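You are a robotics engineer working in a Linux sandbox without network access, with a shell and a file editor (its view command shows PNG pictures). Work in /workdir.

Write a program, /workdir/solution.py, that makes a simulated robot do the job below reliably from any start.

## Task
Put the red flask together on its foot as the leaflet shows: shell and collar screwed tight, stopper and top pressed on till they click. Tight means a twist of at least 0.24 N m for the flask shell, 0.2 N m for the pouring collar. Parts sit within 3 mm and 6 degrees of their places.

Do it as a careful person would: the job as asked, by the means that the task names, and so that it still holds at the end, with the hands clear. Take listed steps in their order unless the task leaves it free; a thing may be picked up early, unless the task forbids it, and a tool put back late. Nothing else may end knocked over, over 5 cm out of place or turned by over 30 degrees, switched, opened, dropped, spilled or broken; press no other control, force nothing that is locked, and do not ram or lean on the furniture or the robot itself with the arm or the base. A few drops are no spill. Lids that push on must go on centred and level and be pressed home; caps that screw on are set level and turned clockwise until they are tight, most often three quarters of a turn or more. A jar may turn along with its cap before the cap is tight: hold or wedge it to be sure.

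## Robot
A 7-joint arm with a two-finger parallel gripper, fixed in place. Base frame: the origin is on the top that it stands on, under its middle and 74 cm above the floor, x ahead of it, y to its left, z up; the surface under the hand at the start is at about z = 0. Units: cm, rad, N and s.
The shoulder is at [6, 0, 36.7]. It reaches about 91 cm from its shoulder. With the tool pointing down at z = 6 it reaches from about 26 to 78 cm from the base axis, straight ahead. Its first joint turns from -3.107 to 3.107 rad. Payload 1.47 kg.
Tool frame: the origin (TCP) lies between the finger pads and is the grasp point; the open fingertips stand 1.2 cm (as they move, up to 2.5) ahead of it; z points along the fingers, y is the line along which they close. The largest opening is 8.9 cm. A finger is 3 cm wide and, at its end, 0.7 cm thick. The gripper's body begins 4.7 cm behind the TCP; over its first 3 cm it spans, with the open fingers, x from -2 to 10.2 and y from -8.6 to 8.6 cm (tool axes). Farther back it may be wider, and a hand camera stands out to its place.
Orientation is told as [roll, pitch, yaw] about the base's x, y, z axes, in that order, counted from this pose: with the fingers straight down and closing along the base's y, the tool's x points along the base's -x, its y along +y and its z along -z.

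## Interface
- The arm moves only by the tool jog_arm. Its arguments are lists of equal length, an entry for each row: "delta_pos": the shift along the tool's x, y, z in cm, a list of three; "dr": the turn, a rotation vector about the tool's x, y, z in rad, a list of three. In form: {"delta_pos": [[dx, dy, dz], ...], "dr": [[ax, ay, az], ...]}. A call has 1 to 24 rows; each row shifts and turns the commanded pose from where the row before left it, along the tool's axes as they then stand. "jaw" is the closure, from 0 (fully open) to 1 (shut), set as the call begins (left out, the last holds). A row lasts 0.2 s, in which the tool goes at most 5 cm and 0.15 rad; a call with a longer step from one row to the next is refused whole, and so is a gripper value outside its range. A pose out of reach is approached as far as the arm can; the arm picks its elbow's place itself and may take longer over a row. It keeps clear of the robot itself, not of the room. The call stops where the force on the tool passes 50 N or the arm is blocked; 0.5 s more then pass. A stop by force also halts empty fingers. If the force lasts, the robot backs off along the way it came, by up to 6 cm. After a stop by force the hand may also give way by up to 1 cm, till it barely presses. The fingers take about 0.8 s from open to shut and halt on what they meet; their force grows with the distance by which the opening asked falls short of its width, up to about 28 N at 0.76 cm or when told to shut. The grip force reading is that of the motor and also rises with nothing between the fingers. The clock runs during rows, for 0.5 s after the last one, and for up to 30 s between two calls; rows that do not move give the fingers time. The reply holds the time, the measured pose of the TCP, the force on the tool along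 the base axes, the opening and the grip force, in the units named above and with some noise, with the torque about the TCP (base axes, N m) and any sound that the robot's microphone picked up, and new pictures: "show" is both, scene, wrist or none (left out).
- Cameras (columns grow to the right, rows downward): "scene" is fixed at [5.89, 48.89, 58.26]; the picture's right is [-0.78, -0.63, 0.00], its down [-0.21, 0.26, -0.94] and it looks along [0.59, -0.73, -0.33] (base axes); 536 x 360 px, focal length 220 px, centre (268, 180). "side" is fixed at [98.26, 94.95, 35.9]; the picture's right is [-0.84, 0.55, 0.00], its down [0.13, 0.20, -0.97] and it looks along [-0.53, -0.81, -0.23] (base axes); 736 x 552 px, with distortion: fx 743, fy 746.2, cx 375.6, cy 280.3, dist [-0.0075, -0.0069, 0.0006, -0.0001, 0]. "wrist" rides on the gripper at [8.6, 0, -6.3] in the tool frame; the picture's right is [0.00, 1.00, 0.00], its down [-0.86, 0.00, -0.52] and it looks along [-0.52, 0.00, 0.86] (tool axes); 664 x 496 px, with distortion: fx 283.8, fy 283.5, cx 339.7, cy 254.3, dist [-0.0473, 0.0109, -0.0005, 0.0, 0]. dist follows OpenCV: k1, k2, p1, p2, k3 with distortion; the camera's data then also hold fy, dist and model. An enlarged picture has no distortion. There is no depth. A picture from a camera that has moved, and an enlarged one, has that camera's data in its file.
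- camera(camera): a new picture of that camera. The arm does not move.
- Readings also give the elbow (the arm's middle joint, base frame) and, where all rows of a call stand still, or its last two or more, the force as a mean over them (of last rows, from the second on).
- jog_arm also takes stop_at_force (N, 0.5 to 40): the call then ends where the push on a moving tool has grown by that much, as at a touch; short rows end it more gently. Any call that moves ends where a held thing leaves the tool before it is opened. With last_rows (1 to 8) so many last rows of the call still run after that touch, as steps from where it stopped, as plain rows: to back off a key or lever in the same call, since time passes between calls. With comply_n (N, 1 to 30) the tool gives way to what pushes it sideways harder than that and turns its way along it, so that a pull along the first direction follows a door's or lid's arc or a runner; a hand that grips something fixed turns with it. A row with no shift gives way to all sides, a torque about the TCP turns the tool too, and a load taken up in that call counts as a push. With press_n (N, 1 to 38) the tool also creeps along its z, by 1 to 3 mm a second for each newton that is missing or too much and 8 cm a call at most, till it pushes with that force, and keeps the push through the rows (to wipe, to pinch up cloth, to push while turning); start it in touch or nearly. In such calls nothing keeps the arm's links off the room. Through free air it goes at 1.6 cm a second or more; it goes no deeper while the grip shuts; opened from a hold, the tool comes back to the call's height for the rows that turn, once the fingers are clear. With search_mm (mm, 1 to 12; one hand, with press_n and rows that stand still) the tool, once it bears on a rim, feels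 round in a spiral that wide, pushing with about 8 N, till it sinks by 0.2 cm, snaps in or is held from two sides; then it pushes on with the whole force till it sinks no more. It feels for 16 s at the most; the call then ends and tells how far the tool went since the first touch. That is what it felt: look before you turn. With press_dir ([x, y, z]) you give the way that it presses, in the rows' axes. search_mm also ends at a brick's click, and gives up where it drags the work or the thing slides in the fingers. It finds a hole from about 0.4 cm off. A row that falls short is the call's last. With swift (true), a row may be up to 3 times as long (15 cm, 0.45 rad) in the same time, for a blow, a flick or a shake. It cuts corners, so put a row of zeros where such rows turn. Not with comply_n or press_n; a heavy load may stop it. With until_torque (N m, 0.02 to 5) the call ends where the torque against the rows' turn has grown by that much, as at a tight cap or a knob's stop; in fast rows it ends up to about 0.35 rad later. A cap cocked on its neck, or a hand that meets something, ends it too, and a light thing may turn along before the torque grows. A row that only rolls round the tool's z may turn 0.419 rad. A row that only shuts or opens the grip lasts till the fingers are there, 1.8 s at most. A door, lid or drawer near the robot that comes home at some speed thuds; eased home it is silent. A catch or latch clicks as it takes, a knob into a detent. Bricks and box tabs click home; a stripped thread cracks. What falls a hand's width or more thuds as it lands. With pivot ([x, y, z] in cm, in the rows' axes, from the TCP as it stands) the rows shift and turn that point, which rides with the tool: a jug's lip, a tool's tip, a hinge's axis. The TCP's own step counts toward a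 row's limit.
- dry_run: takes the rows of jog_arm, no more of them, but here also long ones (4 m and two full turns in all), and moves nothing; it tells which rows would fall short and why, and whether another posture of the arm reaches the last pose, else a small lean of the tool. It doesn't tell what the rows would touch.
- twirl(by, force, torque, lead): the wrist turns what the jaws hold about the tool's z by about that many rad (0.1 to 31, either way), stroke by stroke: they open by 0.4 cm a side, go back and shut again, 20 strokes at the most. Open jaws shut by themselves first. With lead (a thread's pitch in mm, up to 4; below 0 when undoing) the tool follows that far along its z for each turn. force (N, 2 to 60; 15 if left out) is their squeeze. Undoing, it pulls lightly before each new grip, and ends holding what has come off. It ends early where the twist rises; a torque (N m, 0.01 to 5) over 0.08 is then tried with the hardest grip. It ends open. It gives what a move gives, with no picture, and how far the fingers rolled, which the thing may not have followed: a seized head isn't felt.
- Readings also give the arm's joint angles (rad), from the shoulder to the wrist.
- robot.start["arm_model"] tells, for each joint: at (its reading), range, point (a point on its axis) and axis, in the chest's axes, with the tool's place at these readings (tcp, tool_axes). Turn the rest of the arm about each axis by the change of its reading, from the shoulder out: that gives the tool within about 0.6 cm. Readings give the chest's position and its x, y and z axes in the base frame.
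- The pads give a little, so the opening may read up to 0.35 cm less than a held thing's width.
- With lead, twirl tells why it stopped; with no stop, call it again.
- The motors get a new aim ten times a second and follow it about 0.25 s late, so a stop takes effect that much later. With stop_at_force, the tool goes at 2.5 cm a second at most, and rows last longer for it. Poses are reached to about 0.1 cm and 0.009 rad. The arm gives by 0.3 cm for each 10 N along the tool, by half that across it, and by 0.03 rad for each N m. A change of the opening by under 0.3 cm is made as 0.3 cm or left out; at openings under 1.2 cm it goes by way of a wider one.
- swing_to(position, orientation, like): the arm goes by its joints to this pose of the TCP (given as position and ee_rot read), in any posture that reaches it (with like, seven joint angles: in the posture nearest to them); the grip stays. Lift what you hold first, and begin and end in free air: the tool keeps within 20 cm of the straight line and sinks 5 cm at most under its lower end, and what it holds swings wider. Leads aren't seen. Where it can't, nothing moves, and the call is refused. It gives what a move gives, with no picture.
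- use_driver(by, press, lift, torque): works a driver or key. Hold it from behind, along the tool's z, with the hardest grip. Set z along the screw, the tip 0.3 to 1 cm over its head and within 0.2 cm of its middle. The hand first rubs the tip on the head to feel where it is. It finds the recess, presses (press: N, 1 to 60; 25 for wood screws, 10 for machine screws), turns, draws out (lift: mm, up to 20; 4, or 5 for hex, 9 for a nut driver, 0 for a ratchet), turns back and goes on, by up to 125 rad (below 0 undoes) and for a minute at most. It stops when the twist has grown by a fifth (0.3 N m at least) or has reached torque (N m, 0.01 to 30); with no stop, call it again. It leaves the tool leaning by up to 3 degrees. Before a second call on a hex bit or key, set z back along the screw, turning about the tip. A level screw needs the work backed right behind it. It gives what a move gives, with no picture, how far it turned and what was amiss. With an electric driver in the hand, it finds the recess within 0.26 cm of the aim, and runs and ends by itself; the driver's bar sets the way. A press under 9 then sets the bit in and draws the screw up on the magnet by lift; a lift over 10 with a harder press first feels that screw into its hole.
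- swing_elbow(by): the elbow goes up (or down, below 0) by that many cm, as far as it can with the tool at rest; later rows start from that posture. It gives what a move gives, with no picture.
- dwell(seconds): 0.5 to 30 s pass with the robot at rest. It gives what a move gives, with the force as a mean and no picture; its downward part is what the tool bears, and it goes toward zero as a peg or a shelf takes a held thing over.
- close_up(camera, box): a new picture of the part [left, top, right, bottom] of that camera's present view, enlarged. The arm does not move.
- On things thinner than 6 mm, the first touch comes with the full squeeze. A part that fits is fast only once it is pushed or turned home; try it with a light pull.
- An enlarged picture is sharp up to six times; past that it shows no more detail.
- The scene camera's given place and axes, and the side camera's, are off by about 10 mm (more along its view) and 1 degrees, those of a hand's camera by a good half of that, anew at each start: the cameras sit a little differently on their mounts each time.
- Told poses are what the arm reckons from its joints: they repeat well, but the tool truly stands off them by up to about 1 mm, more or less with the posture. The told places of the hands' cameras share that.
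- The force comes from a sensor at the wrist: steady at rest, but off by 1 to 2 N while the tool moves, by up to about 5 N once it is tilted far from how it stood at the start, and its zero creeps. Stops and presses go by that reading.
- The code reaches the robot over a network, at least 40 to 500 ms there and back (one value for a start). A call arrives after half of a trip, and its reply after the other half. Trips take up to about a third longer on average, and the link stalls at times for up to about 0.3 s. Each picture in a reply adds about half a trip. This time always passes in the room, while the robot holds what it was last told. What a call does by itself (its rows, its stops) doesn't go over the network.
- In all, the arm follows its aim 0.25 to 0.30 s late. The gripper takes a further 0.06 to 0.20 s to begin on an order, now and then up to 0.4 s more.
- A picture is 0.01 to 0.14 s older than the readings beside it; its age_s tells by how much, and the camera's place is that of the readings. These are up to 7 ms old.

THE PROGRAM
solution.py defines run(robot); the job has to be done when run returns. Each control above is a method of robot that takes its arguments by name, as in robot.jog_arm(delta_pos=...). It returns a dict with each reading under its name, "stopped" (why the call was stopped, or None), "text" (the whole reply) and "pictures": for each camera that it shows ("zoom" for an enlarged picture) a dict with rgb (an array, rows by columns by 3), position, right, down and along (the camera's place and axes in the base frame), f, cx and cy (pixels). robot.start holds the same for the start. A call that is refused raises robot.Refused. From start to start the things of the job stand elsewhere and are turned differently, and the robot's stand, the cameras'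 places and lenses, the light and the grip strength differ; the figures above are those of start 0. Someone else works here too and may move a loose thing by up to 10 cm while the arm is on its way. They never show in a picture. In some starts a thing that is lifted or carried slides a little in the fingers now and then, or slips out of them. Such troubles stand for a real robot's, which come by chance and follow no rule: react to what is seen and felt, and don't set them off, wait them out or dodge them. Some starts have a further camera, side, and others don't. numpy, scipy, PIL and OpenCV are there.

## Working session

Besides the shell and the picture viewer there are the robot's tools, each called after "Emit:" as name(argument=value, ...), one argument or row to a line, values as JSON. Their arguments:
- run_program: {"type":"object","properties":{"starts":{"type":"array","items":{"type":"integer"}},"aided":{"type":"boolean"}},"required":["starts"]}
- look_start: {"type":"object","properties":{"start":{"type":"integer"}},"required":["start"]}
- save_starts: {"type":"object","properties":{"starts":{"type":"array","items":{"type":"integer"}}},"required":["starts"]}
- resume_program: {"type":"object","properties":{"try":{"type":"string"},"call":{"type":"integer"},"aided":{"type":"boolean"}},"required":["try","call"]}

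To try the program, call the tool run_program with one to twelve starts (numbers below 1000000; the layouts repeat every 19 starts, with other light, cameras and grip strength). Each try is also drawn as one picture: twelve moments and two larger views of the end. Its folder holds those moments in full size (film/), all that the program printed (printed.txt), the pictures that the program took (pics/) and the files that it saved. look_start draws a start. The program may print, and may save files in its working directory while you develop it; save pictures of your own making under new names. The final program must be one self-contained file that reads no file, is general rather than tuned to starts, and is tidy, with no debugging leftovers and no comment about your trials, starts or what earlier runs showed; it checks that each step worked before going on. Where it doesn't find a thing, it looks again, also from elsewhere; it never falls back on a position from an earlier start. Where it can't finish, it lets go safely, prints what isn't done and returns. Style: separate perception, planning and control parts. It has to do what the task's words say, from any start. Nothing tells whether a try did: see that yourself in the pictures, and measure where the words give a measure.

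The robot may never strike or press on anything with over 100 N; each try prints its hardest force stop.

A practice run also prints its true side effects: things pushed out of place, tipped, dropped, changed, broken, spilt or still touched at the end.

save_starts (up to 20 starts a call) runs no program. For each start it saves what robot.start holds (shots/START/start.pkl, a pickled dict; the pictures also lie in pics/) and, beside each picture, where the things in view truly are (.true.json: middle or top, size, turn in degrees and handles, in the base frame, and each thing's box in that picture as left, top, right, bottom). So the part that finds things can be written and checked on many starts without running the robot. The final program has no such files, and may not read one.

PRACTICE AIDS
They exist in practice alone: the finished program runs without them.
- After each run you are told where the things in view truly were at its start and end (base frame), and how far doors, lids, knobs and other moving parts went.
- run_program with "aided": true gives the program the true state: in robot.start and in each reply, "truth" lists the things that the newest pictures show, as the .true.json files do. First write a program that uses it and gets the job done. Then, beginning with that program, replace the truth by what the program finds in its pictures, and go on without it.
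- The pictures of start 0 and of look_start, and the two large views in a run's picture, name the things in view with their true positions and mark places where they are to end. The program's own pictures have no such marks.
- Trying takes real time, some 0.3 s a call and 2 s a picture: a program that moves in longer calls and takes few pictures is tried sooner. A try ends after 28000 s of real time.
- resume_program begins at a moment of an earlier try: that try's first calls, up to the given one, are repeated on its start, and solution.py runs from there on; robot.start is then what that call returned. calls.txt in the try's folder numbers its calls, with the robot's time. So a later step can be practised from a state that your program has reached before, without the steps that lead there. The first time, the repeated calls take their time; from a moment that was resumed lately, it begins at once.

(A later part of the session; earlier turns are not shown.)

Emit:
run_program(
  starts=[3],
  aided=true,
)

```text
start 3: the program ran to its end; ended at 91 s after 61 calls; force stops 0; side effects: none; picture: runs/018_start3/film.png
truly, at the start (base frame, cm): rubber cushion middle [61.0, 25.2, 3.3], turned -135.0 degrees; glass liner middle [51.5, -1.3, 9.3], turned -135.0 degrees; neck seal middle [67.7, 31.2, 3.7], turned -135.0 degrees; flask shell middle [43.7, -9.1, 9.8], turned -135.0 degrees; pouring collar middle [42.6, 7.6, 3.7], turned -135.0 degrees; flask stopper middle [36.3, 1.2, 4.2], turned -135.0 degrees; flask top middle [70.9, 21.0, 4.8], turned -135.0 degrees; flask foot middle [56.1, 11.8, 3.5], turned -135.0 degrees; flask board middle [56.1, 11.8, 1.8], turned -135.0 degrees
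truly, at the end (base frame, cm): rubber cushion middle [55.9, 12.0, 4.1], turned -135.0 degrees; glass liner middle [51.5, -1.3, 9.3], turned -135.0 degrees; neck seal middle [67.7, 31.2, 3.7], turned -135.0 degrees; flask shell middle [43.7, -9.1, 9.8], turned -135.0 degrees; pouring collar middle [42.6, 7.6, 3.7], turned -135.0 degrees; flask stopper middle [36.3, 1.2, 4.2], turned -135.0 degrees; flask top middle [70.9, 21.0, 4.8], turned -135.0 degrees; flask foot middle [56.1, 11.8, 3.5], turned -135.0 degrees; flask board middle [56.1, 11.8, 1.8], turned -135.0 degrees; flask leaflet middle [90.9, 10.7, 13.3], turned -135.0 degrees
Not done: cushion, liner, seal, shell, collar, stopper, top (the cushion could not be fitted).
```

```bash
cd /workdir; ls; ls runs/018_start3 runs/018_start3/* | head -80; wc -l src/*.py dev/hooks.py; cat dev/build.sh
```

```text
dev
pics
runs
shots
solution.py
src
start0
runs/018_start3/calls.txt
runs/018_start3/film.png
runs/018_start3/fit_006_000.jpg
runs/018_start3/fit_008_001.jpg
runs/018_start3/fit_008_002.jpg
runs/018_start3/fit_010_003.jpg
runs/018_start3/fit_010_004.jpg
runs/018_start3/fit_012_005.jpg
runs/018_start3/fit_012_006.jpg
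runs/018_start3/fit_014_007.jpg
runs/018_start3/fit_014_008.jpg
runs/018_start3/fit_023_009.jpg
runs/018_start3/fit_024_010.jpg
runs/018_start3/fit_025_011.jpg
runs/018_start3/fit_026_012.jpg
runs/018_start3/fit_027_013.jpg
runs/018_start3/fit_028_014.jpg
runs/018_start3/fit_029_015.jpg
runs/018_start3/fit_031_016.jpg
runs/018_start3/fit_031_017.jpg
runs/018_start3/fit_037_018.jpg
runs/018_start3/fit_040_019.jpg
runs/018_start3/fit_044_020.jpg
runs/018_start3/fit_046_021.jpg
runs/018_start3/fit_052_022.jpg
runs/018_start3/fit_054_023.jpg
runs/018_start3/fit_056_024.jpg
runs/018_start3/fit_058_025.jpg
runs/018_start3/fit_060_026.jpg
runs/018_start3/fit_061_027.jpg
runs/018_start3/fits.pkl
runs/018_start3/log.txt
runs/018_start3/printed.txt
runs/018_start3/solution.py

runs/018_start3:
calls.txt
film
film.png
fit_006_000.jpg
fit_008_001.jpg
fit_008_002.jpg
fit_010_003.jpg
fit_010_004.jpg
fit_012_005.jpg
fit_012_006.jpg
fit_014_007.jpg
fit_014_008.jpg
fit_023_009.jpg
fit_024_010.jpg
fit_025_011.jpg
fit_026_012.jpg
fit_027_013.jpg
fit_028_014.jpg
fit_029_015.jpg
fit_031_016.jpg
fit_031_017.jpg
fit_037_018.jpg
fit_040_019.jpg
fit_044_020.jpg
fit_046_021.jpg
fit_052_022.jpg
fit_054_023.jpg
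fit_056_024.jpg
fit_058_025.jpg
fit_060_026.jpg
fit_061_027.jpg
fits.pkl
log.txt
pics
printed.txt
solution.py

runs/018_start3/film:
00_0s.png
01_5s.png
02_16s.png
03_22s.png
04_29s.png
05_41s.png
   45 src/a_head.py
   98 src/b_shapes.py
   61 src/b_shapes2.py
  347 src/c_perception.py
  157 src/d_planning.py
  135 src/e_control.py
  357 src/f_job.py
   58 dev/hooks.py
 1258 total
#!/bin/bash
# build.sh [dev|final]
cd /workdir && cat src/*.py > dev/lib.py
[ "$1" = dev ] && cat dev/lib.py dev/hooks.py > solution.py
[ "$1" = final ] && cp dev/lib.py solution.py
python3 -m py_compile dev/lib.py
```

```bash
cd /workdir; cat src/a_head.py src/b_shapes.py src/b_shapes2.py
```

```text
"""Assemble the red flask on its foot: cushion, liner, seal, shell, collar, stopper, top.

The file has four parts: the shapes of the things, perception (finding and measuring them with
the wrist camera), planning (grasps and paths) and control (arm motions and the job's steps).
Units are cm, rad, N and N m; places are in the robot's base frame.
"""
from dataclasses import dataclass, field
from functools import cached_property

import cv2
import numpy as np
from scipy import ndimage
from scipy.optimize import least_squares
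from scipy.spatial.transform import Rotation

X, Y, Z = np.eye(3)


def unit(v):
    return v / np.maximum(np.linalg.norm(v, axis=-1, keepdims=True), 1e-9)


def turn(rotvec):
    return Rotation.from_rotvec(rotvec).as_matrix()


def angle_between(a, b):
    return float(np.arccos(np.clip(unit(a) @ unit(b), -1, 1)))


def wrap(angle):
    return (angle + np.pi) % (2 * np.pi) - np.pi


def heading(angle):
    return np.array([np.cos(angle), np.sin(angle), 0.0])


def level_gap(a, b):
    return float(np.hypot(a[0] - b[0], a[1] - b[1]))


def at_height(point, z):
    return np.array([point[0], point[1], z], float)


# ======================================================================================
# Shapes
# ======================================================================================

@dataclass(frozen=True)
class Pose:
    """Where a turned part is: the middle of its underside, and its axis from there to its top."""
    base: np.ndarray
    axis: np.ndarray = field(default_factory=Z.copy)

    def at(self, height):
        return self.base + height * self.axis

    def moved(self, shift, rotation=np.eye(3), pivot=np.zeros(3)):
        return Pose(pivot + rotation @ (self.base - pivot) + shift, rotation @ self.axis)

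    @property
    def tilt(self):
        return angle_between(self.axis, Z)


class Lathe:
    """A turned part. The outline is its half section as (radius, height), counter-clockwise."""
    CELL = 0.02

    def __init__(self, name, outline, rings):
        self.name = name
        self.outline = np.array(outline, float)
        self.rings = np.array(rings, float)
        self.radius, self.height = self.outline.max(0)
        sides = np.diff(self.outline, axis=0)
        self.bends = [(corner, sides[k:k + 2]) for k, corner in enumerate(outline[1:-1])
                      if corner not in rings and sides[k:k + 2, 1].max() > 0]
        corners = np.round(self.outline / self.CELL).astype(np.int32) + [0, 2]
        solid = np.zeros(corners.max(0)[::-1] + 3, np.uint8)
        cv2.fillPoly(solid, [corners], 1)
        self.solid = cv2.erode(solid, np.ones((5, 5), np.uint8)) > 0

    def hull(self, pose, margin=0.0):
        """Points round both ends of the part, a margin outside it."""
        first = unit(np.cross(pose.axis, [0.3, 0.5, 0.1]))
        a = np.arange(16)[:, None] * np.pi / 8
        rim = (self.radius + margin) * (np.cos(a) * first + np.sin(a) * np.cross(pose.axis, first))
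        return np.concatenate([pose.at(0) + rim, pose.at(self.height) + rim])

    def contains(self, pose, points):
        offset = points - pose.base
        z = offset @ pose.axis
        r = np.sqrt(np.maximum(np.einsum('...i,...i', offset, offset) - z * z, 0))
        rows, columns = self.solid.shape
        return self.solid[np.clip(z / self.CELL + 2.5, 0, rows - 1).astype(int),
                          np.minimum(r / self.CELL + 0.5, columns - 1).astype(int)]

    def hides(self, pose, points, eye):
        """Which of the points this part covers, seen from the eye."""
        reach = np.hypot(self.radius, self.height / 2)
        rays = unit(eye - points)
        nearest = np.einsum('ni,ni->n', pose.at(self.height / 2) - points, rays)
        steps = np.maximum(nearest[:, None] + np.arange(-reach, reach, 0.09), 0)
        return self.contains(pose, points[:, None] + steps[..., None] * rays[:, None]).any(1)

    def edges(self, pose, eye, spacing):
        """Points on the rings and side contours that the eye sees, and the edge's way at each."""
        eye_z = (eye - pose.base) @ pose.axis
        outward = eye - pose.at(eye_z) + 1e-6 * np.array([0.3, 0.5, 0.7])
        eye_r = np.linalg.norm(outward)
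        side = unit(np.cross(pose.axis, outward))
        frame = np.array([np.cross(side, pose.axis), side, pose.axis])
        points, ways = [], []

        def ring(r, z, shown=lambda cosine: cosine > -2):
            count = max(12, int(2 * np.pi * r / spacing))
            a = (np.arange(count) + 0.5) * 2 * np.pi / count
            a = a[shown(np.cos(a))]
            points.append(np.stack([r * np.cos(a), r * np.sin(a), np.full(len(a), z)], 1))
            ways.append(np.stack([-np.sin(a), np.cos(a), np.zeros(len(a))], 1))

        for r, z in self.rings:
            ring(r, z)
        for (r, z), slopes in self.bends:
            ring(r, z, lambda cosine: np.logical_xor(
                *[dz * (eye_r * cosine - r) > dr * (eye_z - z) for dr, dz in slopes]))
        for (r0, z0), (r1, z1) in zip(self.outline, self.outline[1:]):
            count = int(np.hypot(r1 - r0, z1 - z0) / spacing + 0.3)
            if z1 - z0 < 0.05 or count == 0:
                continue
            cosine = (r0 + (r1 - r0) / (z1 - z0) * (eye_z - z0)) / eye_r
            if abs(cosine) >= 1:
                continue
            for sine in np.sqrt(1 - cosine ** 2) * np.array([1, -1]):
                a, b = np.array([[r0 * cosine, r0 * sine, z0], [r1 * cosine, r1 * sine, z1]])
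                points.append(a + np.outer((np.arange(count) + 0.5) / count, b - a))
                ways.append(np.tile(unit(b - a), (count, 1)))
        points, ways = pose.base + np.concatenate(points) @ frame, np.concatenate(ways) @ frame
        seen = ~self.hides(pose, points, eye)
        return points[seen], ways[seen]


FOOT = Lathe('foot',
             [(0, 0), (4.05, 0), (4.05, 0.8), (3.37, 1.0), (3.37, 2.07), (3.25, 2.2), (3.04, 2.2),
              (3.04, 0.5), (2.7, 0.5), (2.7, 1.1), (2.5, 1.1), (2.35, 0.95), (2.35, 0.5), (0, 0.5)],
             [(3.37, 2.07), (3.25, 2.2), (3.04, 2.2), (2.7, 1.1), (2.5, 1.1), (2.35, 0.95),
              (2.35, 0.5)])
CUSHION = Lathe('cushion',
                [(0, 0), (2.2, 0), (2.29, 0.1), (2.29, 1.8), (2.1, 1.8), (1.94, 1.65), (1.94, 0.5),
                 (0, 0.5)],
                [(2.29, 0.1), (2.29, 1.8), (2.1, 1.8), (1.94, 1.65), (1.94, 0.5)])
LINER = Lathe('liner',
              [(0, 0), (1.77, 0), (1.85, 1.5), (2.37, 1.5), (2.66, 2.1), (2.79, 2.8), (2.79, 10.3),
               (2.61, 11.3), (2.15, 12.2), (1.7, 12.2), (1.7, 13.55), (1.55, 13.7), (1.3, 13.7),
               (1.3, 9), (0, 9)],
              [(1.77, 0), (2.15, 12.2), (1.7, 13.55), (1.55, 13.7), (1.3, 13.7)])
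SEAL = Lathe('seal',
             [(1.75, 0.1), (1.85, 0), (2.25, 0), (2.25, 0.6), (1.85, 0.6), (1.75, 0.5)],
             [(1.75, 0.1), (2.25, 0), (2.25, 0.6), (1.85, 0.6)])
SHELL = Lathe('shell',
              [(3.4, 0), (3.67, 0), (3.67, 10.8), (2.68, 13.2), (2.14, 13.2), (2.14, 14.69),
               (2.04, 14.8), (1.76, 14.8), (1.76, 12.8), (3.4, 10.4)],
              [(3.67, 0), (3.67, 10.8), (2.68, 13.2), (2.14, 14.69), (2.04, 14.8), (1.76, 14.8)]
              + [(3.69, z) for z in (2.3, 4.8, 8.85, 9.2)])
COLLAR = Lathe('collar',
               [(2.2, 0), (3.0, 0), (3.0, 0.4), (2.55, 0.4), (2.55, 1.9), (2.45, 2.0), (1.9, 2.0),
                (1.9, 2.6), (1.55, 2.6), (1.35, 2.4), (1.35, 1.6), (2.2, 1.6)],
               [(3.0, 0), (3.0, 0.4), (2.55, 1.9), (2.45, 2.0), (1.9, 2.0), (1.9, 2.6), (1.55, 2.6),
                (1.35, 2.4)])
STOPPER = Lathe('stopper',
                [(0, 0), (1.1, 0), (1.29, 0.2), (1.29, 2.0), (1.7, 2.0), (1.7, 3.4), (1.5, 3.6),
                 (0, 3.6)],
                [(1.29, 0.2), (1.7, 2.0), (1.7, 3.4), (1.5, 3.6)])
TOP = Lathe('top',
            [(2.7, 0), (2.96, 0), (2.96, 4.6), (2.76, 4.8), (0, 4.8), (0, 4.5), (2.7, 4.5)],
            [(2.96, 0), (2.96, 4.6), (2.76, 4.8)])

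BOARD_HALF_LENGTH, BOARD_HALF_WIDTH, BOARD_THICKNESS = 34.0, 14.0, 2.4
FOOT_FLOOR = 0.5
PEG_LUG_HEIGHT = 1.0


@dataclass(frozen=True)
class Handling:
    """How a part is held and where it goes. Heights on the flask count from the foot's underside."""
    width: float   # of the part, where the fingers take it
    tips: float    # height of the fingertips over its underside
    ask: float     # opening asked for the grip
    rest: float    # highest that its underside lies when it has been set on properly
    seat: float    # height of its underside when it is home


HANDLING = {
    CUSHION: Handling(width=4.58, tips=0.95, ask=4.3, rest=1.0, seat=0.5),
    LINER: Handling(width=5.58, tips=7.8, ask=5.0, rest=1.3, seat=1.0),
    SEAL: Handling(width=4.5, tips=-0.6, ask=4.41, rest=14.9, seat=13.2),
    SHELL: Handling(width=4.28, tips=13.35, ask=0.0, rest=2.15, seat=1.0),
    COLLAR: Handling(width=5.1, tips=0.7, ask=0.0, rest=15.4, seat=14.2),
    STOPPER: Handling(width=3.4, tips=1.95, ask=0.0, rest=15.4, seat=14.9),
    TOP: Handling(width=5.92, tips=1.8, ask=0.0, rest=15.2, seat=14.7),
}
```

```bash
cd /workdir; cat src/c_perception.py
```

```text
# ======================================================================================
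# Perception
# ======================================================================================

def finger_reach(opening):
    """How far the fingertips stand ahead of the TCP."""
    return float(np.interp(opening, [0, 2, 3.4, 4.6, 5.3, 6, 7.4, 8.9],
                           [2.41, 2.52, 2.46, 2.35, 2.24, 2.12, 1.76, 1.22]))


class Mount:
    """How the wrist camera sits off its told place: a shift and a turn, in the tool's axes."""

    def __init__(self):
        self.error = np.zeros(6)


class View:
    """A wrist picture, without distortion, and the hand that took it."""

    def __init__(self, picture, tcp, tool, opening, mount):
        self.tcp, self.tool, self.opening, self.mount = tcp, tool, opening, mount
        self.told_eye = np.array(picture['position'], float)
        self.told_axes = np.array([picture['right'], picture['down'], picture['along']], float).T
        self.focal = np.array([picture['f'], picture.get('fy', picture['f'])], float)
        self.centre = np.array([picture['cx'], picture['cy']], float) - 0.5
        self.rgb = np.ascontiguousarray(picture['rgb'], np.uint8)
        if picture.get('dist') is not None:
            lens = np.diag([*self.focal, 1.0])
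            lens[:2, 2] = self.centre
            self.rgb = cv2.undistort(self.rgb, lens, np.array(picture['dist'], float))
        self.size = np.array(self.rgb.shape[1::-1])
        self.tones = np.log(self.rgb.astype(np.float32) + 40)

    def camera(self, error=None):
        """The camera's place and axes."""
        error = self.mount.error if error is None else error
        return self.told_eye + self.tool @ error[:3], turn(self.tool @ error[3:]) @ self.told_axes

    @property
    def eye(self):
        return self.camera()[0]

    def project(self, points, error=None):
        eye, axes = self.camera(error)
        local = (points - eye) @ axes
        return self.centre + self.focal * local[..., :2] / np.maximum(local[..., 2:], 0.1)

    def scale(self, point):
        """Pixels to the cm at a point."""
        eye, axes = self.camera()
        return self.focal[0] / max((point - eye) @ axes[:, 2], 1.0)

    def behind_fingers(self, points):
        eye, points = (self.eye - self.tcp) @ self.tool, (points - self.tcp) @ self.tool
        rays = points - eye + 1e-9
        half, tip = self.opening / 2, finger_reach(self.opening)
        hidden = np.zeros(len(points), bool)
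        for box in ([[-1.6, half - 0.03, -8], [1.6, half + 1.0, tip + 0.15]],
                    [[-1.9, half + 0.3, -8], [1.9, half + 4.0, tip - 3.2]]):
            for side in (1, -1):
                hits = (np.array(box)[:, None] * [1, side, 1] - eye) / rays
                enter, leave = hits.min(0).max(1), hits.max(0).min(1)
                hidden |= (enter < leave) & (enter < 1.02)
        return hidden

    def shows(self, points, others=()):
        """Which points lie in the picture, covered neither by the fingers nor by the others."""
        pixels = self.project(points)
        shown = ((pixels > 3) & (pixels < self.size - 4)).all(1) & ~self.behind_fingers(points)
        for shape, pose in others:
            shown[shown] = ~shape.hides(pose, points[shown], self.eye)
        return shown

    def normals(self, points, ways):
        along = unit(self.project(points + 0.01 * ways) - self.project(points))
        return along[:, ::-1] * [1, -1]

    def contrast(self, pixels, normals, reach):
        """Edge strength at each whole pixel within reach of the pixels, along their normals."""
        across = np.arange(-reach - 4, reach + 5)[None, :, None, None] * normals[:, None, None]
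        along = np.arange(-3, 4)[None, None, :, None] * (normals[:, ::-1] * [1, -1])[:, None, None]
        grid = (pixels[:, None, None] + across + along).astype(np.float32)
        strips = cv2.remap(self.tones, grid.reshape(len(pixels), -1, 2), None, cv2.INTER_LINEAR,
                           borderMode=cv2.BORDER_REPLICATE).reshape(*grid.shape[:3], 3)
        slope = ndimage.gaussian_filter1d(strips, 1.0, axis=1, order=1)[:, 4:-4]
        mean = np.linalg.norm(slope.mean(2), axis=-1)
        scatter = np.linalg.norm(slope.std(2), axis=-1)
        return mean, mean / (mean + 0.006 + 0.7 * scatter)

    @cached_property
    def votes(self):
        """For each of 12 edge directions, a map of how well the picture has such an edge."""
        smooth = cv2.GaussianBlur(self.tones, (0, 0), 0.9)
        dx, dy = (cv2.Sobel(smooth, cv2.CV_32F, *order) / 8 for order in ((1, 0), (0, 1)))
        xx, xy, yy = (cv2.GaussianBlur((a * b).sum(2), (0, 0), 0.8)
                      for a, b in ((dx, dx), (dx, dy), (dy, dy)))
        strength = np.sqrt(np.hypot(xx - yy, 2 * xy))
        direction = np.arctan2(2 * xy, xx - yy)
        crest = np.minimum(1, 1.15 * strength / (cv2.dilate(strength, np.ones((5, 5))) + 1e-6))
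        strength = crest * strength ** 2 / (strength ** 2 + 0.015 ** 2)
        maps = [strength * np.exp(4 * (np.cos(direction - k * np.pi / 6) - 1)) for k in range(12)]
        return (np.array(maps) - np.mean(maps, 0)) * self.open_sight

    @cached_property
    def open_sight(self):
        """Mask of the pixels that show the room and not the fingers."""
        eye, axes = self.camera()
        u, v = np.meshgrid(*[np.arange(2, size, 4) for size in self.size])
        rays = np.stack([*((np.stack([u, v], -1) - self.centre) / self.focal).T, np.ones(u.T.shape)]).T
        mask = ~self.behind_fingers(eye + 50 * rays.reshape(-1, 3) @ axes.T).reshape(u.shape)
        mask = cv2.resize(mask.astype(np.float32), tuple(self.size), interpolation=cv2.INTER_NEAREST)
        return cv2.erode(mask, np.ones((5, 5)), borderType=cv2.BORDER_CONSTANT, borderValue=0)


class EdgeProbe:
    """The picture's edges across a part's expected edges."""

    def __init__(self, view, shape, pose, reach, others=(), spacing=0.2):
        self.view = view
        points, ways = shape.edges(pose, view.eye, spacing)
        shown = view.shows(points, others)
        self.points, self.share = points[shown], shown.mean()
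        self.scale = view.scale(pose.at(shape.height * 0.7))
        self.reach = int(reach * self.scale) + 3
        self.pixels = view.project(self.points)
        self.normals = view.normals(self.points, ways[shown])
        if len(self.points):
            self.strength, self.clarity = view.contrast(self.pixels, self.normals, self.reach)

    def offsets(self, points, error=None):
        """How far the expected edges move across themselves if their points move to these."""
        return np.einsum('ni,ni->n', self.view.project(points, error) - self.pixels, self.normals)

    def crests(self):
        """Offset and clarity of the edges across each expected one; clarity is 0 elsewhere."""
        before, here, after = self.strength[:, :-2], self.strength[:, 1:-1], self.strength[:, 2:]
        fraction = (after - before) / (2 * np.maximum(2 * here - before - after, 1e-9))
        clarity = self.clarity[:, 1:-1] * ((here > before) & (here >= after))
        return np.arange(1 - self.reach, self.reach) + np.clip(fraction, -0.5, 0.5), clarity ** 2

    def match(self, expected, tolerance):
        """Offset of the best edge near each expected offset, and its weight; tolerance in cm."""
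        offset, clarity = self.crests()
        width = np.hypot(tolerance * self.scale, 0.7)
        merit = clarity * np.exp(-0.5 * ((offset - np.reshape(expected, (-1, 1))) / width) ** 2)
        best = np.arange(len(merit)), merit.argmax(1)
        return offset[best], merit[best]

    def merit(self, expected, tolerance):
        """Summed edge evidence for each column of expected offsets."""
        _, clarity = self.crests()
        width = np.hypot(tolerance * self.scale, 0.7)
        taps = np.arange(-int(3 * width), int(3 * width) + 1)
        spread = np.exp(ndimage.grey_dilation(np.log(clarity + 1e-4), mode='constant', cval=-9,
                                              structure=-0.5 * (taps[None] / width) ** 2))
        index = np.clip(np.round(expected).astype(int) + self.reach - 1, 0, spread.shape[1] - 1)
        return np.take_along_axis(spread, index, 1).sum(0)


@dataclass
class Fit:
    pose: Pose
    support: float


def fit_pose(views, shape, pose, slides, tilts=(), others=()):
    """Move a part's model onto its edges in the views.

    slides and tilts are (direction, span) pairs: the ways in which the part may lie off the
    given pose, and by how much. Tilts are about the part's middle.
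    """
    pivot = pose.at(shape.height / 2)
    motions = np.array([[*way, 0, 0, 0] for way, _ in slides] + [[0, 0, 0, *way] for way, _ in tilts])
    spans = np.array([span for _, span in (*slides, *tilts)], float)
    levers = np.array([1.0] * len(slides) + [max(shape.height / 2, shape.radius)] * len(tilts))
    amounts = np.zeros(len(spans))

    def posed():
        motion = amounts @ motions
        return pose.moved(motion[:3], turn(motion[3:]), pivot)

    def probe(reach, spacing):
        probes = [EdgeProbe(view, shape, posed(), reach, others, spacing) for view in views]
        probes = [p for p in probes if len(p.points) > 10]
        return [(p, np.array([p.offsets(p.points + 0.01 * (m[:3] + np.cross(m[3:], p.points - pivot)))
                              for m in motions]).T * 100) for p in probes]

    probes = probe(np.linalg.norm(spans * levers) + 0.1, 0.35)
    if not probes:
        return Fit(pose, 0.0)
    pitch = 0.05
    while np.prod(2 * np.floor(spans * levers / pitch) + 1) > 20000:
        pitch *= 1.15
    counts = np.floor(spans * levers / pitch)
    grid = np.array(np.meshgrid(*[np.arange(-n, n + 1) for n in counts])).reshape(len(spans), -1)
    grid = grid * pitch / levers[:, None]
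    amounts = grid[:, sum(p.merit(slopes @ grid, 0.6 * pitch) for p, slopes in probes).argmax()]
    for tolerances in ((pitch, pitch, 0.6 * pitch), (0.04, 0.03, 0.02, 0.02)):
        probes = probe(3 * tolerances[0], 0.18)
        step = np.zeros(len(spans))
        for tolerance in tolerances:
            normal = np.diag(0.01 / spans ** 2)
            pull = -normal @ amounts
            for p, slopes in probes:
                offset, weight = p.match(slopes @ step, tolerance)
                weighted = slopes.T * weight / (p.scale ** 2 + 400)
                normal, pull = normal + weighted @ slopes, pull + weighted @ offset
            step = np.linalg.solve(normal, pull)
        amounts = amounts + step
    if not probes:
        return Fit(pose, 0.0)
    found = np.concatenate([p.match(slopes @ step, 0.025)[1] for p, slopes in probes])
    return Fit(posed(), float(found.mean()) * min(1.0, 3 * max(p.share for p, _ in probes)))


def calibrate(mount, sightings, base):
    """Work out how the camera sits from (view, fitted pose) sightings of the foot.

    base is roughly where the foot stands, and exactly how high. Returns the foot's pose and
    the largest misfit of a sighting.
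    """
    matches = []
    for view, pose in sightings:
        probe = EdgeProbe(view, FOOT, pose, 0.1)
        offset, weight = probe.match(0, 0.03)
        matches.append((probe, probe.points - pose.base, offset, np.sqrt(weight / weight.sum())))

    def misfits(unknowns):
        foot = base + [*unknowns[6:], 0]
        return [weight * (probe.offsets(foot + shape, unknowns[:6]) - offset) / probe.scale
                for probe, shape, offset, weight in matches]

    doubt = np.array([0.6, 0.6, 0.6, 0.01, 0.01, 0.01, 5, 5])
    unknowns = least_squares(lambda u: np.concatenate([*misfits(u), 0.01 * u / doubt]),
                             np.zeros(8), x_scale=doubt).x
    mount.error = unknowns[:6]
    return Pose(base + [*unknowns[6:], 0]), max(np.linalg.norm(m) for m in misfits(unknowns))


def direction_bins(normals):
    return np.round(np.arctan2(normals[..., 1], normals[..., 0]) * 12 / np.pi).astype(int) % 12


def sweep(view, shape, pose, shifts, others=()):
    """Edge score of a part, and the share of it in sight, at each level shift from a pose."""
    eye, axes = view.camera()
    local = (pose.at(shape.height / 2) - eye) @ axes
    if local[2] < 5 or (np.abs(local[:2]) - 9 > local[2] * view.size / 2 / view.focal).any():
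        return np.zeros((2, len(shifts)))
    points, ways = shape.edges(pose, eye, 0.35 + 0.1 * shape.radius)
    count = len(points)
    for other, other_pose in others:
        free = ~other.hides(other_pose, points, eye)
        points, ways = points[free], ways[free]
    bins = direction_bins(view.normals(points, ways))
    x, y, z = np.float32((points - eye) @ axes).T[:, :, None] + np.float32(shifts @ axes).T[:, None]
    z = np.maximum(z, 1)
    u = np.clip(x / z * view.focal[0] + (view.centre[0] + 0.5), 0, view.size[0] - 1).astype(int)
    v = np.clip(y / z * view.focal[1] + (view.centre[1] + 0.5), 0, view.size[1] - 1).astype(int)
    seen = view.open_sight[v, u].sum(0)
    return np.array([view.votes[bins[:, None], v, u].sum(0) / np.maximum(seen, 0.6 * count),
                     seen / count])


def search(views, shape, pose, span, slack, others=(), count=5):
    """The best places for a part within span of a pose, level with it, as a list of fits.

    slack is how far the views may disagree about a place.
    """
    cell, side = 0.2, 30
    tiles = int(np.ceil(2 * span / (cell * side)))
    ticks = (np.arange(side) - (side - 1) / 2) * cell
    shifts = np.array([(x, y, 0) for x in ticks for y in ticks])
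    middles = (np.arange(tiles) - (tiles - 1) / 2) * cell * side
    total, weight = np.zeros((2, tiles * side, tiles * side))
    for view in views:
        score, share = np.block([[sweep(view, shape, pose.moved([x, y, 0]), shifts, others)
                                  .reshape(2, side, side) for y in middles] for x in middles])
        score = ndimage.maximum_filter(score, 2 * int(slack / cell) + 1)
        total += ndimage.uniform_filter(score, 2 * int(slack / cell / 2) + 1) * share
        weight += share
    total /= weight + 0.15 * (len(views) - 1) + 1e-3
    fits = []
    for _ in range(count):
        i, j = np.unravel_index(total.argmax(), total.shape)
        shift = (np.array([i, j]) - (tiles * side - 1) / 2) * cell
        fits.append(Fit(pose.moved([*shift, 0]), float(total[i, j])))
        total[max(i - 12, 0):i + 13, max(j - 12, 0):j + 13] = -1
    return fits


def board_direction(views, middle):
    """The level direction across the board, away from the robot, from its long edges."""
    def score(angle):
        back, along = heading(angle), heading(angle + np.pi / 2)
        total = 0
        for side in (-1, 1):
            across = side * BOARD_HALF_WIDTH + np.arange(-2, 2, 0.15)
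            points = middle + across[:, None, None] * back + np.arange(-30, 31)[:, None] * along
            for view in views:
                normals = view.normals(points.reshape(-1, 3), along).reshape(*points.shape[:2], 2)
                u, v = np.clip(view.project(points) + 0.5, 0, view.size - 1).astype(int).T
                total += view.votes[direction_bins(normals).T, v, u].sum(0).max()
        return total

    back = heading(max(np.radians(np.arange(180)), key=score))
    return back if back @ middle > 0 else -back


class Eyes:
    """Takes wrist pictures and measures parts in them."""
    SURE = 0.5

    def __init__(self, robot, arm):
        self.robot, self.arm, self.mount = robot, arm, Mount()
        first = self._view(robot.start['pictures']['wrist'])
        self.offset = first.tool.T @ (first.told_eye - first.tcp)
        self.axes = first.tool.T @ first.told_axes
        self.focal, self.centre, self.size = first.focal, first.centre, first.size

    def _view(self, picture):
        return View(picture, self.arm.tcp, self.arm.tool, self.arm.opening, self.mount)

    def wide(self):
        return self._view(self.robot.camera(camera='wrist')['pictures']['wrist'])

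    def close_up(self, shape, pose, margin):
        """An enlarged view of a part's place, or a wide one if that lies outside the picture."""
        points = (shape.hull(pose, margin) - self.arm.tcp) @ self.arm.tool
        local = (points - self.offset - self.mount.error[:3]) @ turn(self.mount.error[3:]) @ self.axes
        pixels = self.centre + self.focal * local[:, :2] / np.maximum(local[:, 2:], 1)
        low, high = (np.clip(edge, 0, self.size - 1) for edge in (pixels.min(0), pixels.max(0)))
        if (high - low).min() < 30:
            return self.wide()
        half = np.maximum((high - low) / 2, self.size / 12)
        middle = np.clip((low + high) / 2, half, self.size - 1 - half)
        box = [int(edge) for edge in (*(middle - half), *(middle + half))]
        return self._view(self.robot.close_up(camera='wrist', box=box)['pictures']['zoom'])

    def measure(self, shape, pose, slides, tilts=(), others=()):
        """The part's pose, if a close-up shows it within these slides and tilts of a pose."""
        view = self.close_up(shape, pose, max(span for _, span in slides) + 0.4)
        fit = fit_pose([view], shape, pose, slides, tilts, others)
        return fit.pose if fit.support > self.SURE else None
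```

```bash
cd /workdir; cat src/d_planning.py src/e_control.py
```

```text
# ======================================================================================
# Planning
# ======================================================================================

TOOL_DOWN = np.diag([-1.0, 1.0, -1.0])
SHOULDER = np.array([6.0, 0.0, 36.7])
WRIST_LIMIT = 2.9


def tool_at(yaw):
    """The tool's axes with the fingers down and the camera looking towards heading(yaw)."""
    return turn(yaw * Z) @ TOOL_DOWN


def swing_between(a, b):
    """The rotation vector of the shortest turn from one direction to another."""
    return unit(np.cross(a, b)) * angle_between(a, b)


def lean_and_yaw(tool):
    lean = swing_between(-Z, tool[:, 2])
    camera_side = turn(-lean) @ tool[:, 0]
    return lean, np.arctan2(-camera_side[1], -camera_side[0])


def bearing(point):
    return np.arctan2(point[1] - SHOULDER[1], point[0] - SHOULDER[0])


def wrist_angle(tcp, tool):
    """About where the last joint stands at a pose, with the elbow up."""
    return wrap(bearing(tcp) - np.pi - lean_and_yaw(tool)[1])


def hand_points(opening):
    """Points over the fingers, knuckles, body, camera and wrist, in the tool's axes."""
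    half, tip = opening / 2, finger_reach(opening)
    boxes = [((-1.5, 1.5), (half, half + 0.8), (tip - 1.5, tip)),
             ((-1.5, 1.5), (half, half + 1.6), (tip - 4.5, tip - 2.0)),
             ((-2.0, 2.0), (half, half + 4.2), (-9.0, tip - 4.7)),
             ((-3.8, 3.8), (0.0, 6.2), (-16.0, -6.5)),
             ((-6.0, -3.8), (0.0, 2.8), (-14.0, -8.5)),
             ((6.5, 11.0), (0.0, 2.6), (-9.0, -4.7)),
             ((-5.5, 5.5), (0.0, 5.5), (-26.0, -17.0))]
    points = np.concatenate([
        np.stack(np.meshgrid(*[np.linspace(a, b, int((b - a) / 2.2) + 2) for a, b in box]), -1)
        .reshape(-1, 3) for box in boxes])
    return np.concatenate([points, points * [1, -1, 1]])


class Bench:
    """What is known to be where: the board, its fittings, the loose parts and the flask so far."""

    def __init__(self, foot, back):
        self.flask, self.loose, self.peg = {FOOT: foot}, {}, None
        self.back, self.along = back, np.cross(Z, back)
        self.yaw = np.arctan2(back[1], back[0])

    @property
    def middle(self):
        return self.flask[FOOT].base

    def others(self, shape):
        return [item for item in {**self.flask, **self.loose}.items() if item[0] is not shape]

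    def on_board(self, points, margin=0.0):
        offset = points - self.middle
        return ((np.abs(offset @ self.along) < BOARD_HALF_LENGTH + margin)
                & (np.abs(offset @ self.back) < BOARD_HALF_WIDTH + margin))

    def ground(self, points):
        """Height of the board or table under points. The leaflet may lean anywhere behind."""
        behind = (points - self.middle) @ self.back - BOARD_HALF_WIDTH
        return np.maximum(self.middle[2] - BOARD_THICKNESS * ~self.on_board(points, 0.5),
                          np.minimum(1.5 * behind, 27.0))

    def obstacles(self, points, ignored=()):
        """For each thing on the board: the points' level distance from it, and its top."""
        rounds = [(self.middle, self.middle, 5.8, self.middle[2] + 1.0)]
        if self.peg is not None:
            rounds.append((self.peg, self.peg, 1.9, self.middle[2] + 1.3))
        for shape, pose in self.others(None):
            if shape not in ignored:
                rounds.append((pose.base, pose.at(shape.height), shape.radius,
                               shape.hull(pose)[:, 2].max()))
        for a, b, radius, top in rounds:
            offset, length = (points - a)[:, :2], (b - a)[:2]
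            along = np.clip(offset @ length / max(length @ length, 1e-6), 0, 1)
            yield np.linalg.norm(offset - np.outer(along, length), axis=1) - radius, top

    def headroom(self, points, margin, ignored=()):
        """How far the points can sink before one meets something within a level margin of it."""
        floor = self.ground(points)
        for distance, top in self.obstacles(points, ignored):
            floor = np.maximum(floor, np.where(distance < margin, top, -np.inf))
        return (points[:, 2] - floor).min()

    def elbow_room(self, points, ignored=()):
        """The least level distance from the points to a thing as high as they are, up to 2.5."""
        room = 2.5 if (points[:, 2] > self.ground(points) + 0.05).all() else -2.5
        for distance, top in self.obstacles(points, ignored):
            room = distance[points[:, 2] < top + 0.15].min(initial=room)
        return room

    def free_spot(self, shape):
        """The place on the board, in easy reach, that is farthest from everything else."""
        spots = np.array([self.middle + u * self.along + v * self.back
                          for u in range(-26, 27, 2) for v in range(-8, 3, 2)])
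        room = np.min([distance - 0.3 * min(top - self.middle[2], 15)
                       for distance, top in self.obstacles(spots, [shape])], axis=0)
        reach = np.linalg.norm((spots - SHOULDER)[:, :2], axis=1)
        return spots[np.argmax(np.minimum(room, 10) - 0.5 * np.maximum(np.abs(reach - 47) - 8, 0))]


def grasp_pose(shape, pose, yaw):
    """The TCP and the tool's axes that take a part from its upper end."""
    handling = HANDLING[shape]
    tool = turn(swing_between(Z, pose.axis)) @ tool_at(yaw)
    return pose.at(handling.tips + finger_reach(handling.width)), tool


def best_yaw(bench, tcp_and_tool, opening, ignored, liked):
    """The yaw near the liked one that leaves the hand most room, and that room."""
    options = []
    for yaw in liked + np.radians(np.arange(-180, 180, 10)):
        tcp, tool = tcp_and_tool(yaw)
        if abs(wrist_angle(tcp, tool)) < WRIST_LIMIT:
            room = bench.elbow_room(tcp + hand_points(opening) @ tool.T, ignored)
            options.append((room - 0.4 * abs(yaw - liked), wrap(yaw), room))
    return max(options)[1:]


def route(bench, start, goal, wrist, body, lowest, stride, ignored=()):
    """Waypoints from one (tcp, tool) to another, no higher than the things between them ask.

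    body holds the points that travel, in the tool's axes; wrist is the last joint's angle.
    """
    (from_lean, from_yaw), (to_lean, to_yaw) = lean_and_yaw(start[1]), lean_and_yaw(goal[1])
    unturned = wrist + wrap(bearing(goal[0]) - bearing(start[0]))
    spin = min(wrap(to_yaw - from_yaw) + np.array([0, -2, 2]) * np.pi,
               key=lambda a: abs(a) + 100 * max(abs(unturned - a) - WRIST_LIMIT, 0))
    count = int(max(level_gap(start[0], goal[0]) / stride,
                    (abs(spin) + np.linalg.norm(to_lean - from_lean)) / 0.135)) + 1
    stations = [(start[0] + (goal[0] - start[0]) * f,
                 turn(from_lean + (to_lean - from_lean) * f) @ tool_at(from_yaw + spin * f))
                for f in np.linspace(0, 1, count + 1)]
    needed = np.array([tcp[2] + 1.2 - bench.headroom(tcp + body @ tool.T, 1 + stride / 2, ignored)
                       for tcp, tool in stations])
    legs = np.maximum(np.maximum(needed[1:], needed[:-1]), lowest)
    legs = np.minimum(np.maximum.accumulate(np.maximum(legs, start[0][2])),
                      np.maximum.accumulate(np.maximum(legs, goal[0][2])[::-1])[::-1])
    waypoints = []
    for height, before, after in zip(legs, stations, stations[1:]):
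        waypoints += [(at_height(tcp, height), tool) for tcp, tool in (before, after)]
    return waypoints + [goal]


# ======================================================================================
# Control
# ======================================================================================

class Mishap(Exception):
    """A step went wrong in a way that another try may mend."""


class Stuck(Exception):
    """The job cannot go on."""


class Arm:
    """Moves the arm and the fingers, and keeps the newest readings."""
    WIDEST = 8.9

    def __init__(self, robot):
        self.robot, self.clicks = robot, 0
        self._read(robot.start)
        self._aim_here()

    def _read(self, reply):
        self.tcp = np.array(reply['position'], float)
        self.tool = Rotation.from_euler('xyz', reply['ee_rot']).as_matrix() @ TOOL_DOWN
        self.force = np.array(reply.get('mean force', reply['ft_force']), float)
        self.torque = np.array(reply['wrist_torque'], float)
        self.opening, self.squeeze = reply['width'], reply['gripper_force']
        self.joints = reply['joint angles']
        self.clicks += any(sound in str(reply.get('heard')) for sound in ('snap', 'click'))
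        return reply

    def _aim_here(self):
        self.aim_tcp, self.aim_tool = self.tcp, self.tool

    @property
    def yaw(self):
        return lean_and_yaw(self.aim_tool)[1]

    def _jog(self, poses, **options):
        """Run one row to each pose. Returns why the arm stopped early, or None."""
        for first in range(0, len(poses), 24):
            origin, shifts, turns = self.aim_tcp, [], []
            for tcp, tool in poses[first:first + 24]:
                shifts.append((self.aim_tool.T @ (tcp - self.aim_tcp)).tolist())
                turns.append(Rotation.from_matrix(self.aim_tool.T @ tool).as_rotvec().tolist())
                self.aim_tcp, self.aim_tool = tcp, tool
            reply = self._read(self.robot.jog_arm(delta_pos=shifts, dr=turns, **options))
            stopped = reply['stopped']
            if stopped and "row's line" in reply['text']:
                line = unit(self.aim_tcp - origin)
                self.aim_tcp = origin + line * ((self.tcp - origin) @ line)
            elif stopped or 'press_n' in options:
                self._aim_here()
            if stopped and 'left the tool' in stopped:
                raise Mishap('it slipped out of the fingers')
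            if stopped:
                return stopped
        return None

    def _rows(self, waypoints, stride):
        rows, tcp, tool = [], self.aim_tcp, self.aim_tool
        for goal, goal_tool in waypoints:
            spin = Rotation.from_matrix(tool.T @ goal_tool).as_rotvec()
            count = int(max(np.linalg.norm(goal - tcp) / stride, np.linalg.norm(spin) / 0.14) + 0.99)
            rows += [(tcp + (goal - tcp) * k / count, tool @ turn(spin * k / count))
                     for k in range(1, count + 1)]
            tcp, tool = rows[-1] if rows else (tcp, tool)
        return rows

    def follow(self, waypoints, stride=4.0):
        """Move through free air, by at most stride in a row."""
        stopped = self._jog(self._rows(waypoints, stride))
        if stopped or np.linalg.norm(self.tcp - self.aim_tcp) > 1.0:
            self._aim_here()
            raise Mishap(f'the arm did not get there ({stopped or "out of reach"})')

    def move(self, tcp, tool=None, stride=4.0):
        self.follow([(tcp, self.aim_tool if tool is None else tool)], stride)

    def rise(self, by, stride=2.0):
        self.move(self.aim_tcp + by * Z, stride=stride)

    def move_exactly(self, tcp, tool):
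        """Move, and take out what the arm stands off its aim."""
        self.move(tcp, tool, stride=1.5)
        if np.linalg.norm(self.tcp - tcp) > 0.08 or np.abs(self.tool - tool).max() > 0.012:
            self._aim_here()
            self.move(tcp, tool)

    def feel(self, tcp, force=3.0, stride=0.5):
        """Move until something is touched. Returns whether that happened."""
        return self._jog(self._rows([(tcp, self.aim_tool)], stride), stop_at_force=force) is not None

    def push(self, shift, spin=0.0):
        """One small step in contact, with a roll about the fingers."""
        return self._jog([(self.aim_tcp + shift, self.aim_tool @ turn(spin * Z))])

    def roll(self, angle, rate=0.4, **options):
        count = int(abs(angle) / rate) + 1
        return self._jog([(self.aim_tcp, self.aim_tool @ turn(angle * k / count * Z))
                          for k in range(1, count + 1)], **options)

    def wait(self, seconds=0.5):
        self._read(self.robot.dwell(seconds=seconds))

    def open_to(self, opening):
        closure = float(np.clip(1 - opening / self.WIDEST, 0, 1))
        self._read(self.robot.jog_arm(delta_pos=[[0, 0, 0]], dr=[[0, 0, 0]], jaw=closure))

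    def twirl(self, angle, torque):
        """Screw down what is between the fingers. Returns whether the twist rose to the torque."""
        reply = self._read(self.robot.twirl(by=angle, force=25, torque=torque, lead=3))
        self._aim_here()
        return 'twist' in (reply['stopped'] or '')

    def feel_for_hole(self, radius):
        self._jog([(self.aim_tcp, self.aim_tool)] * 2, press_n=4, search_mm=10 * radius)

    @property
    def twisted(self):
        """Whether the elbow has swung aside, where joints come near their limits."""
        return max(abs(self.joints[2]), abs(self.joints[4])) > 0.9

    def untwist(self, tcp, yaw):
        """Go to a high pose in free air, and take the elbow-up posture there."""
        tool = tool_at(yaw)
        wrist = wrist_angle(tcp, tool)
        self.move(at_height(self.tcp, tcp[2]))
        self.move(tcp, tool_at(self.yaw))
        self.roll(wrist + 0.3 - self.joints[6])
        self._read(self.robot.swing_to(position=tcp.tolist(), orientation=[0, 0, float(yaw)],
                                       like=[bearing(tcp), -0.2, 0, 2.2, 0, 1.2, wrist]))
        self.aim_tcp, self.aim_tool = tcp, tool
```

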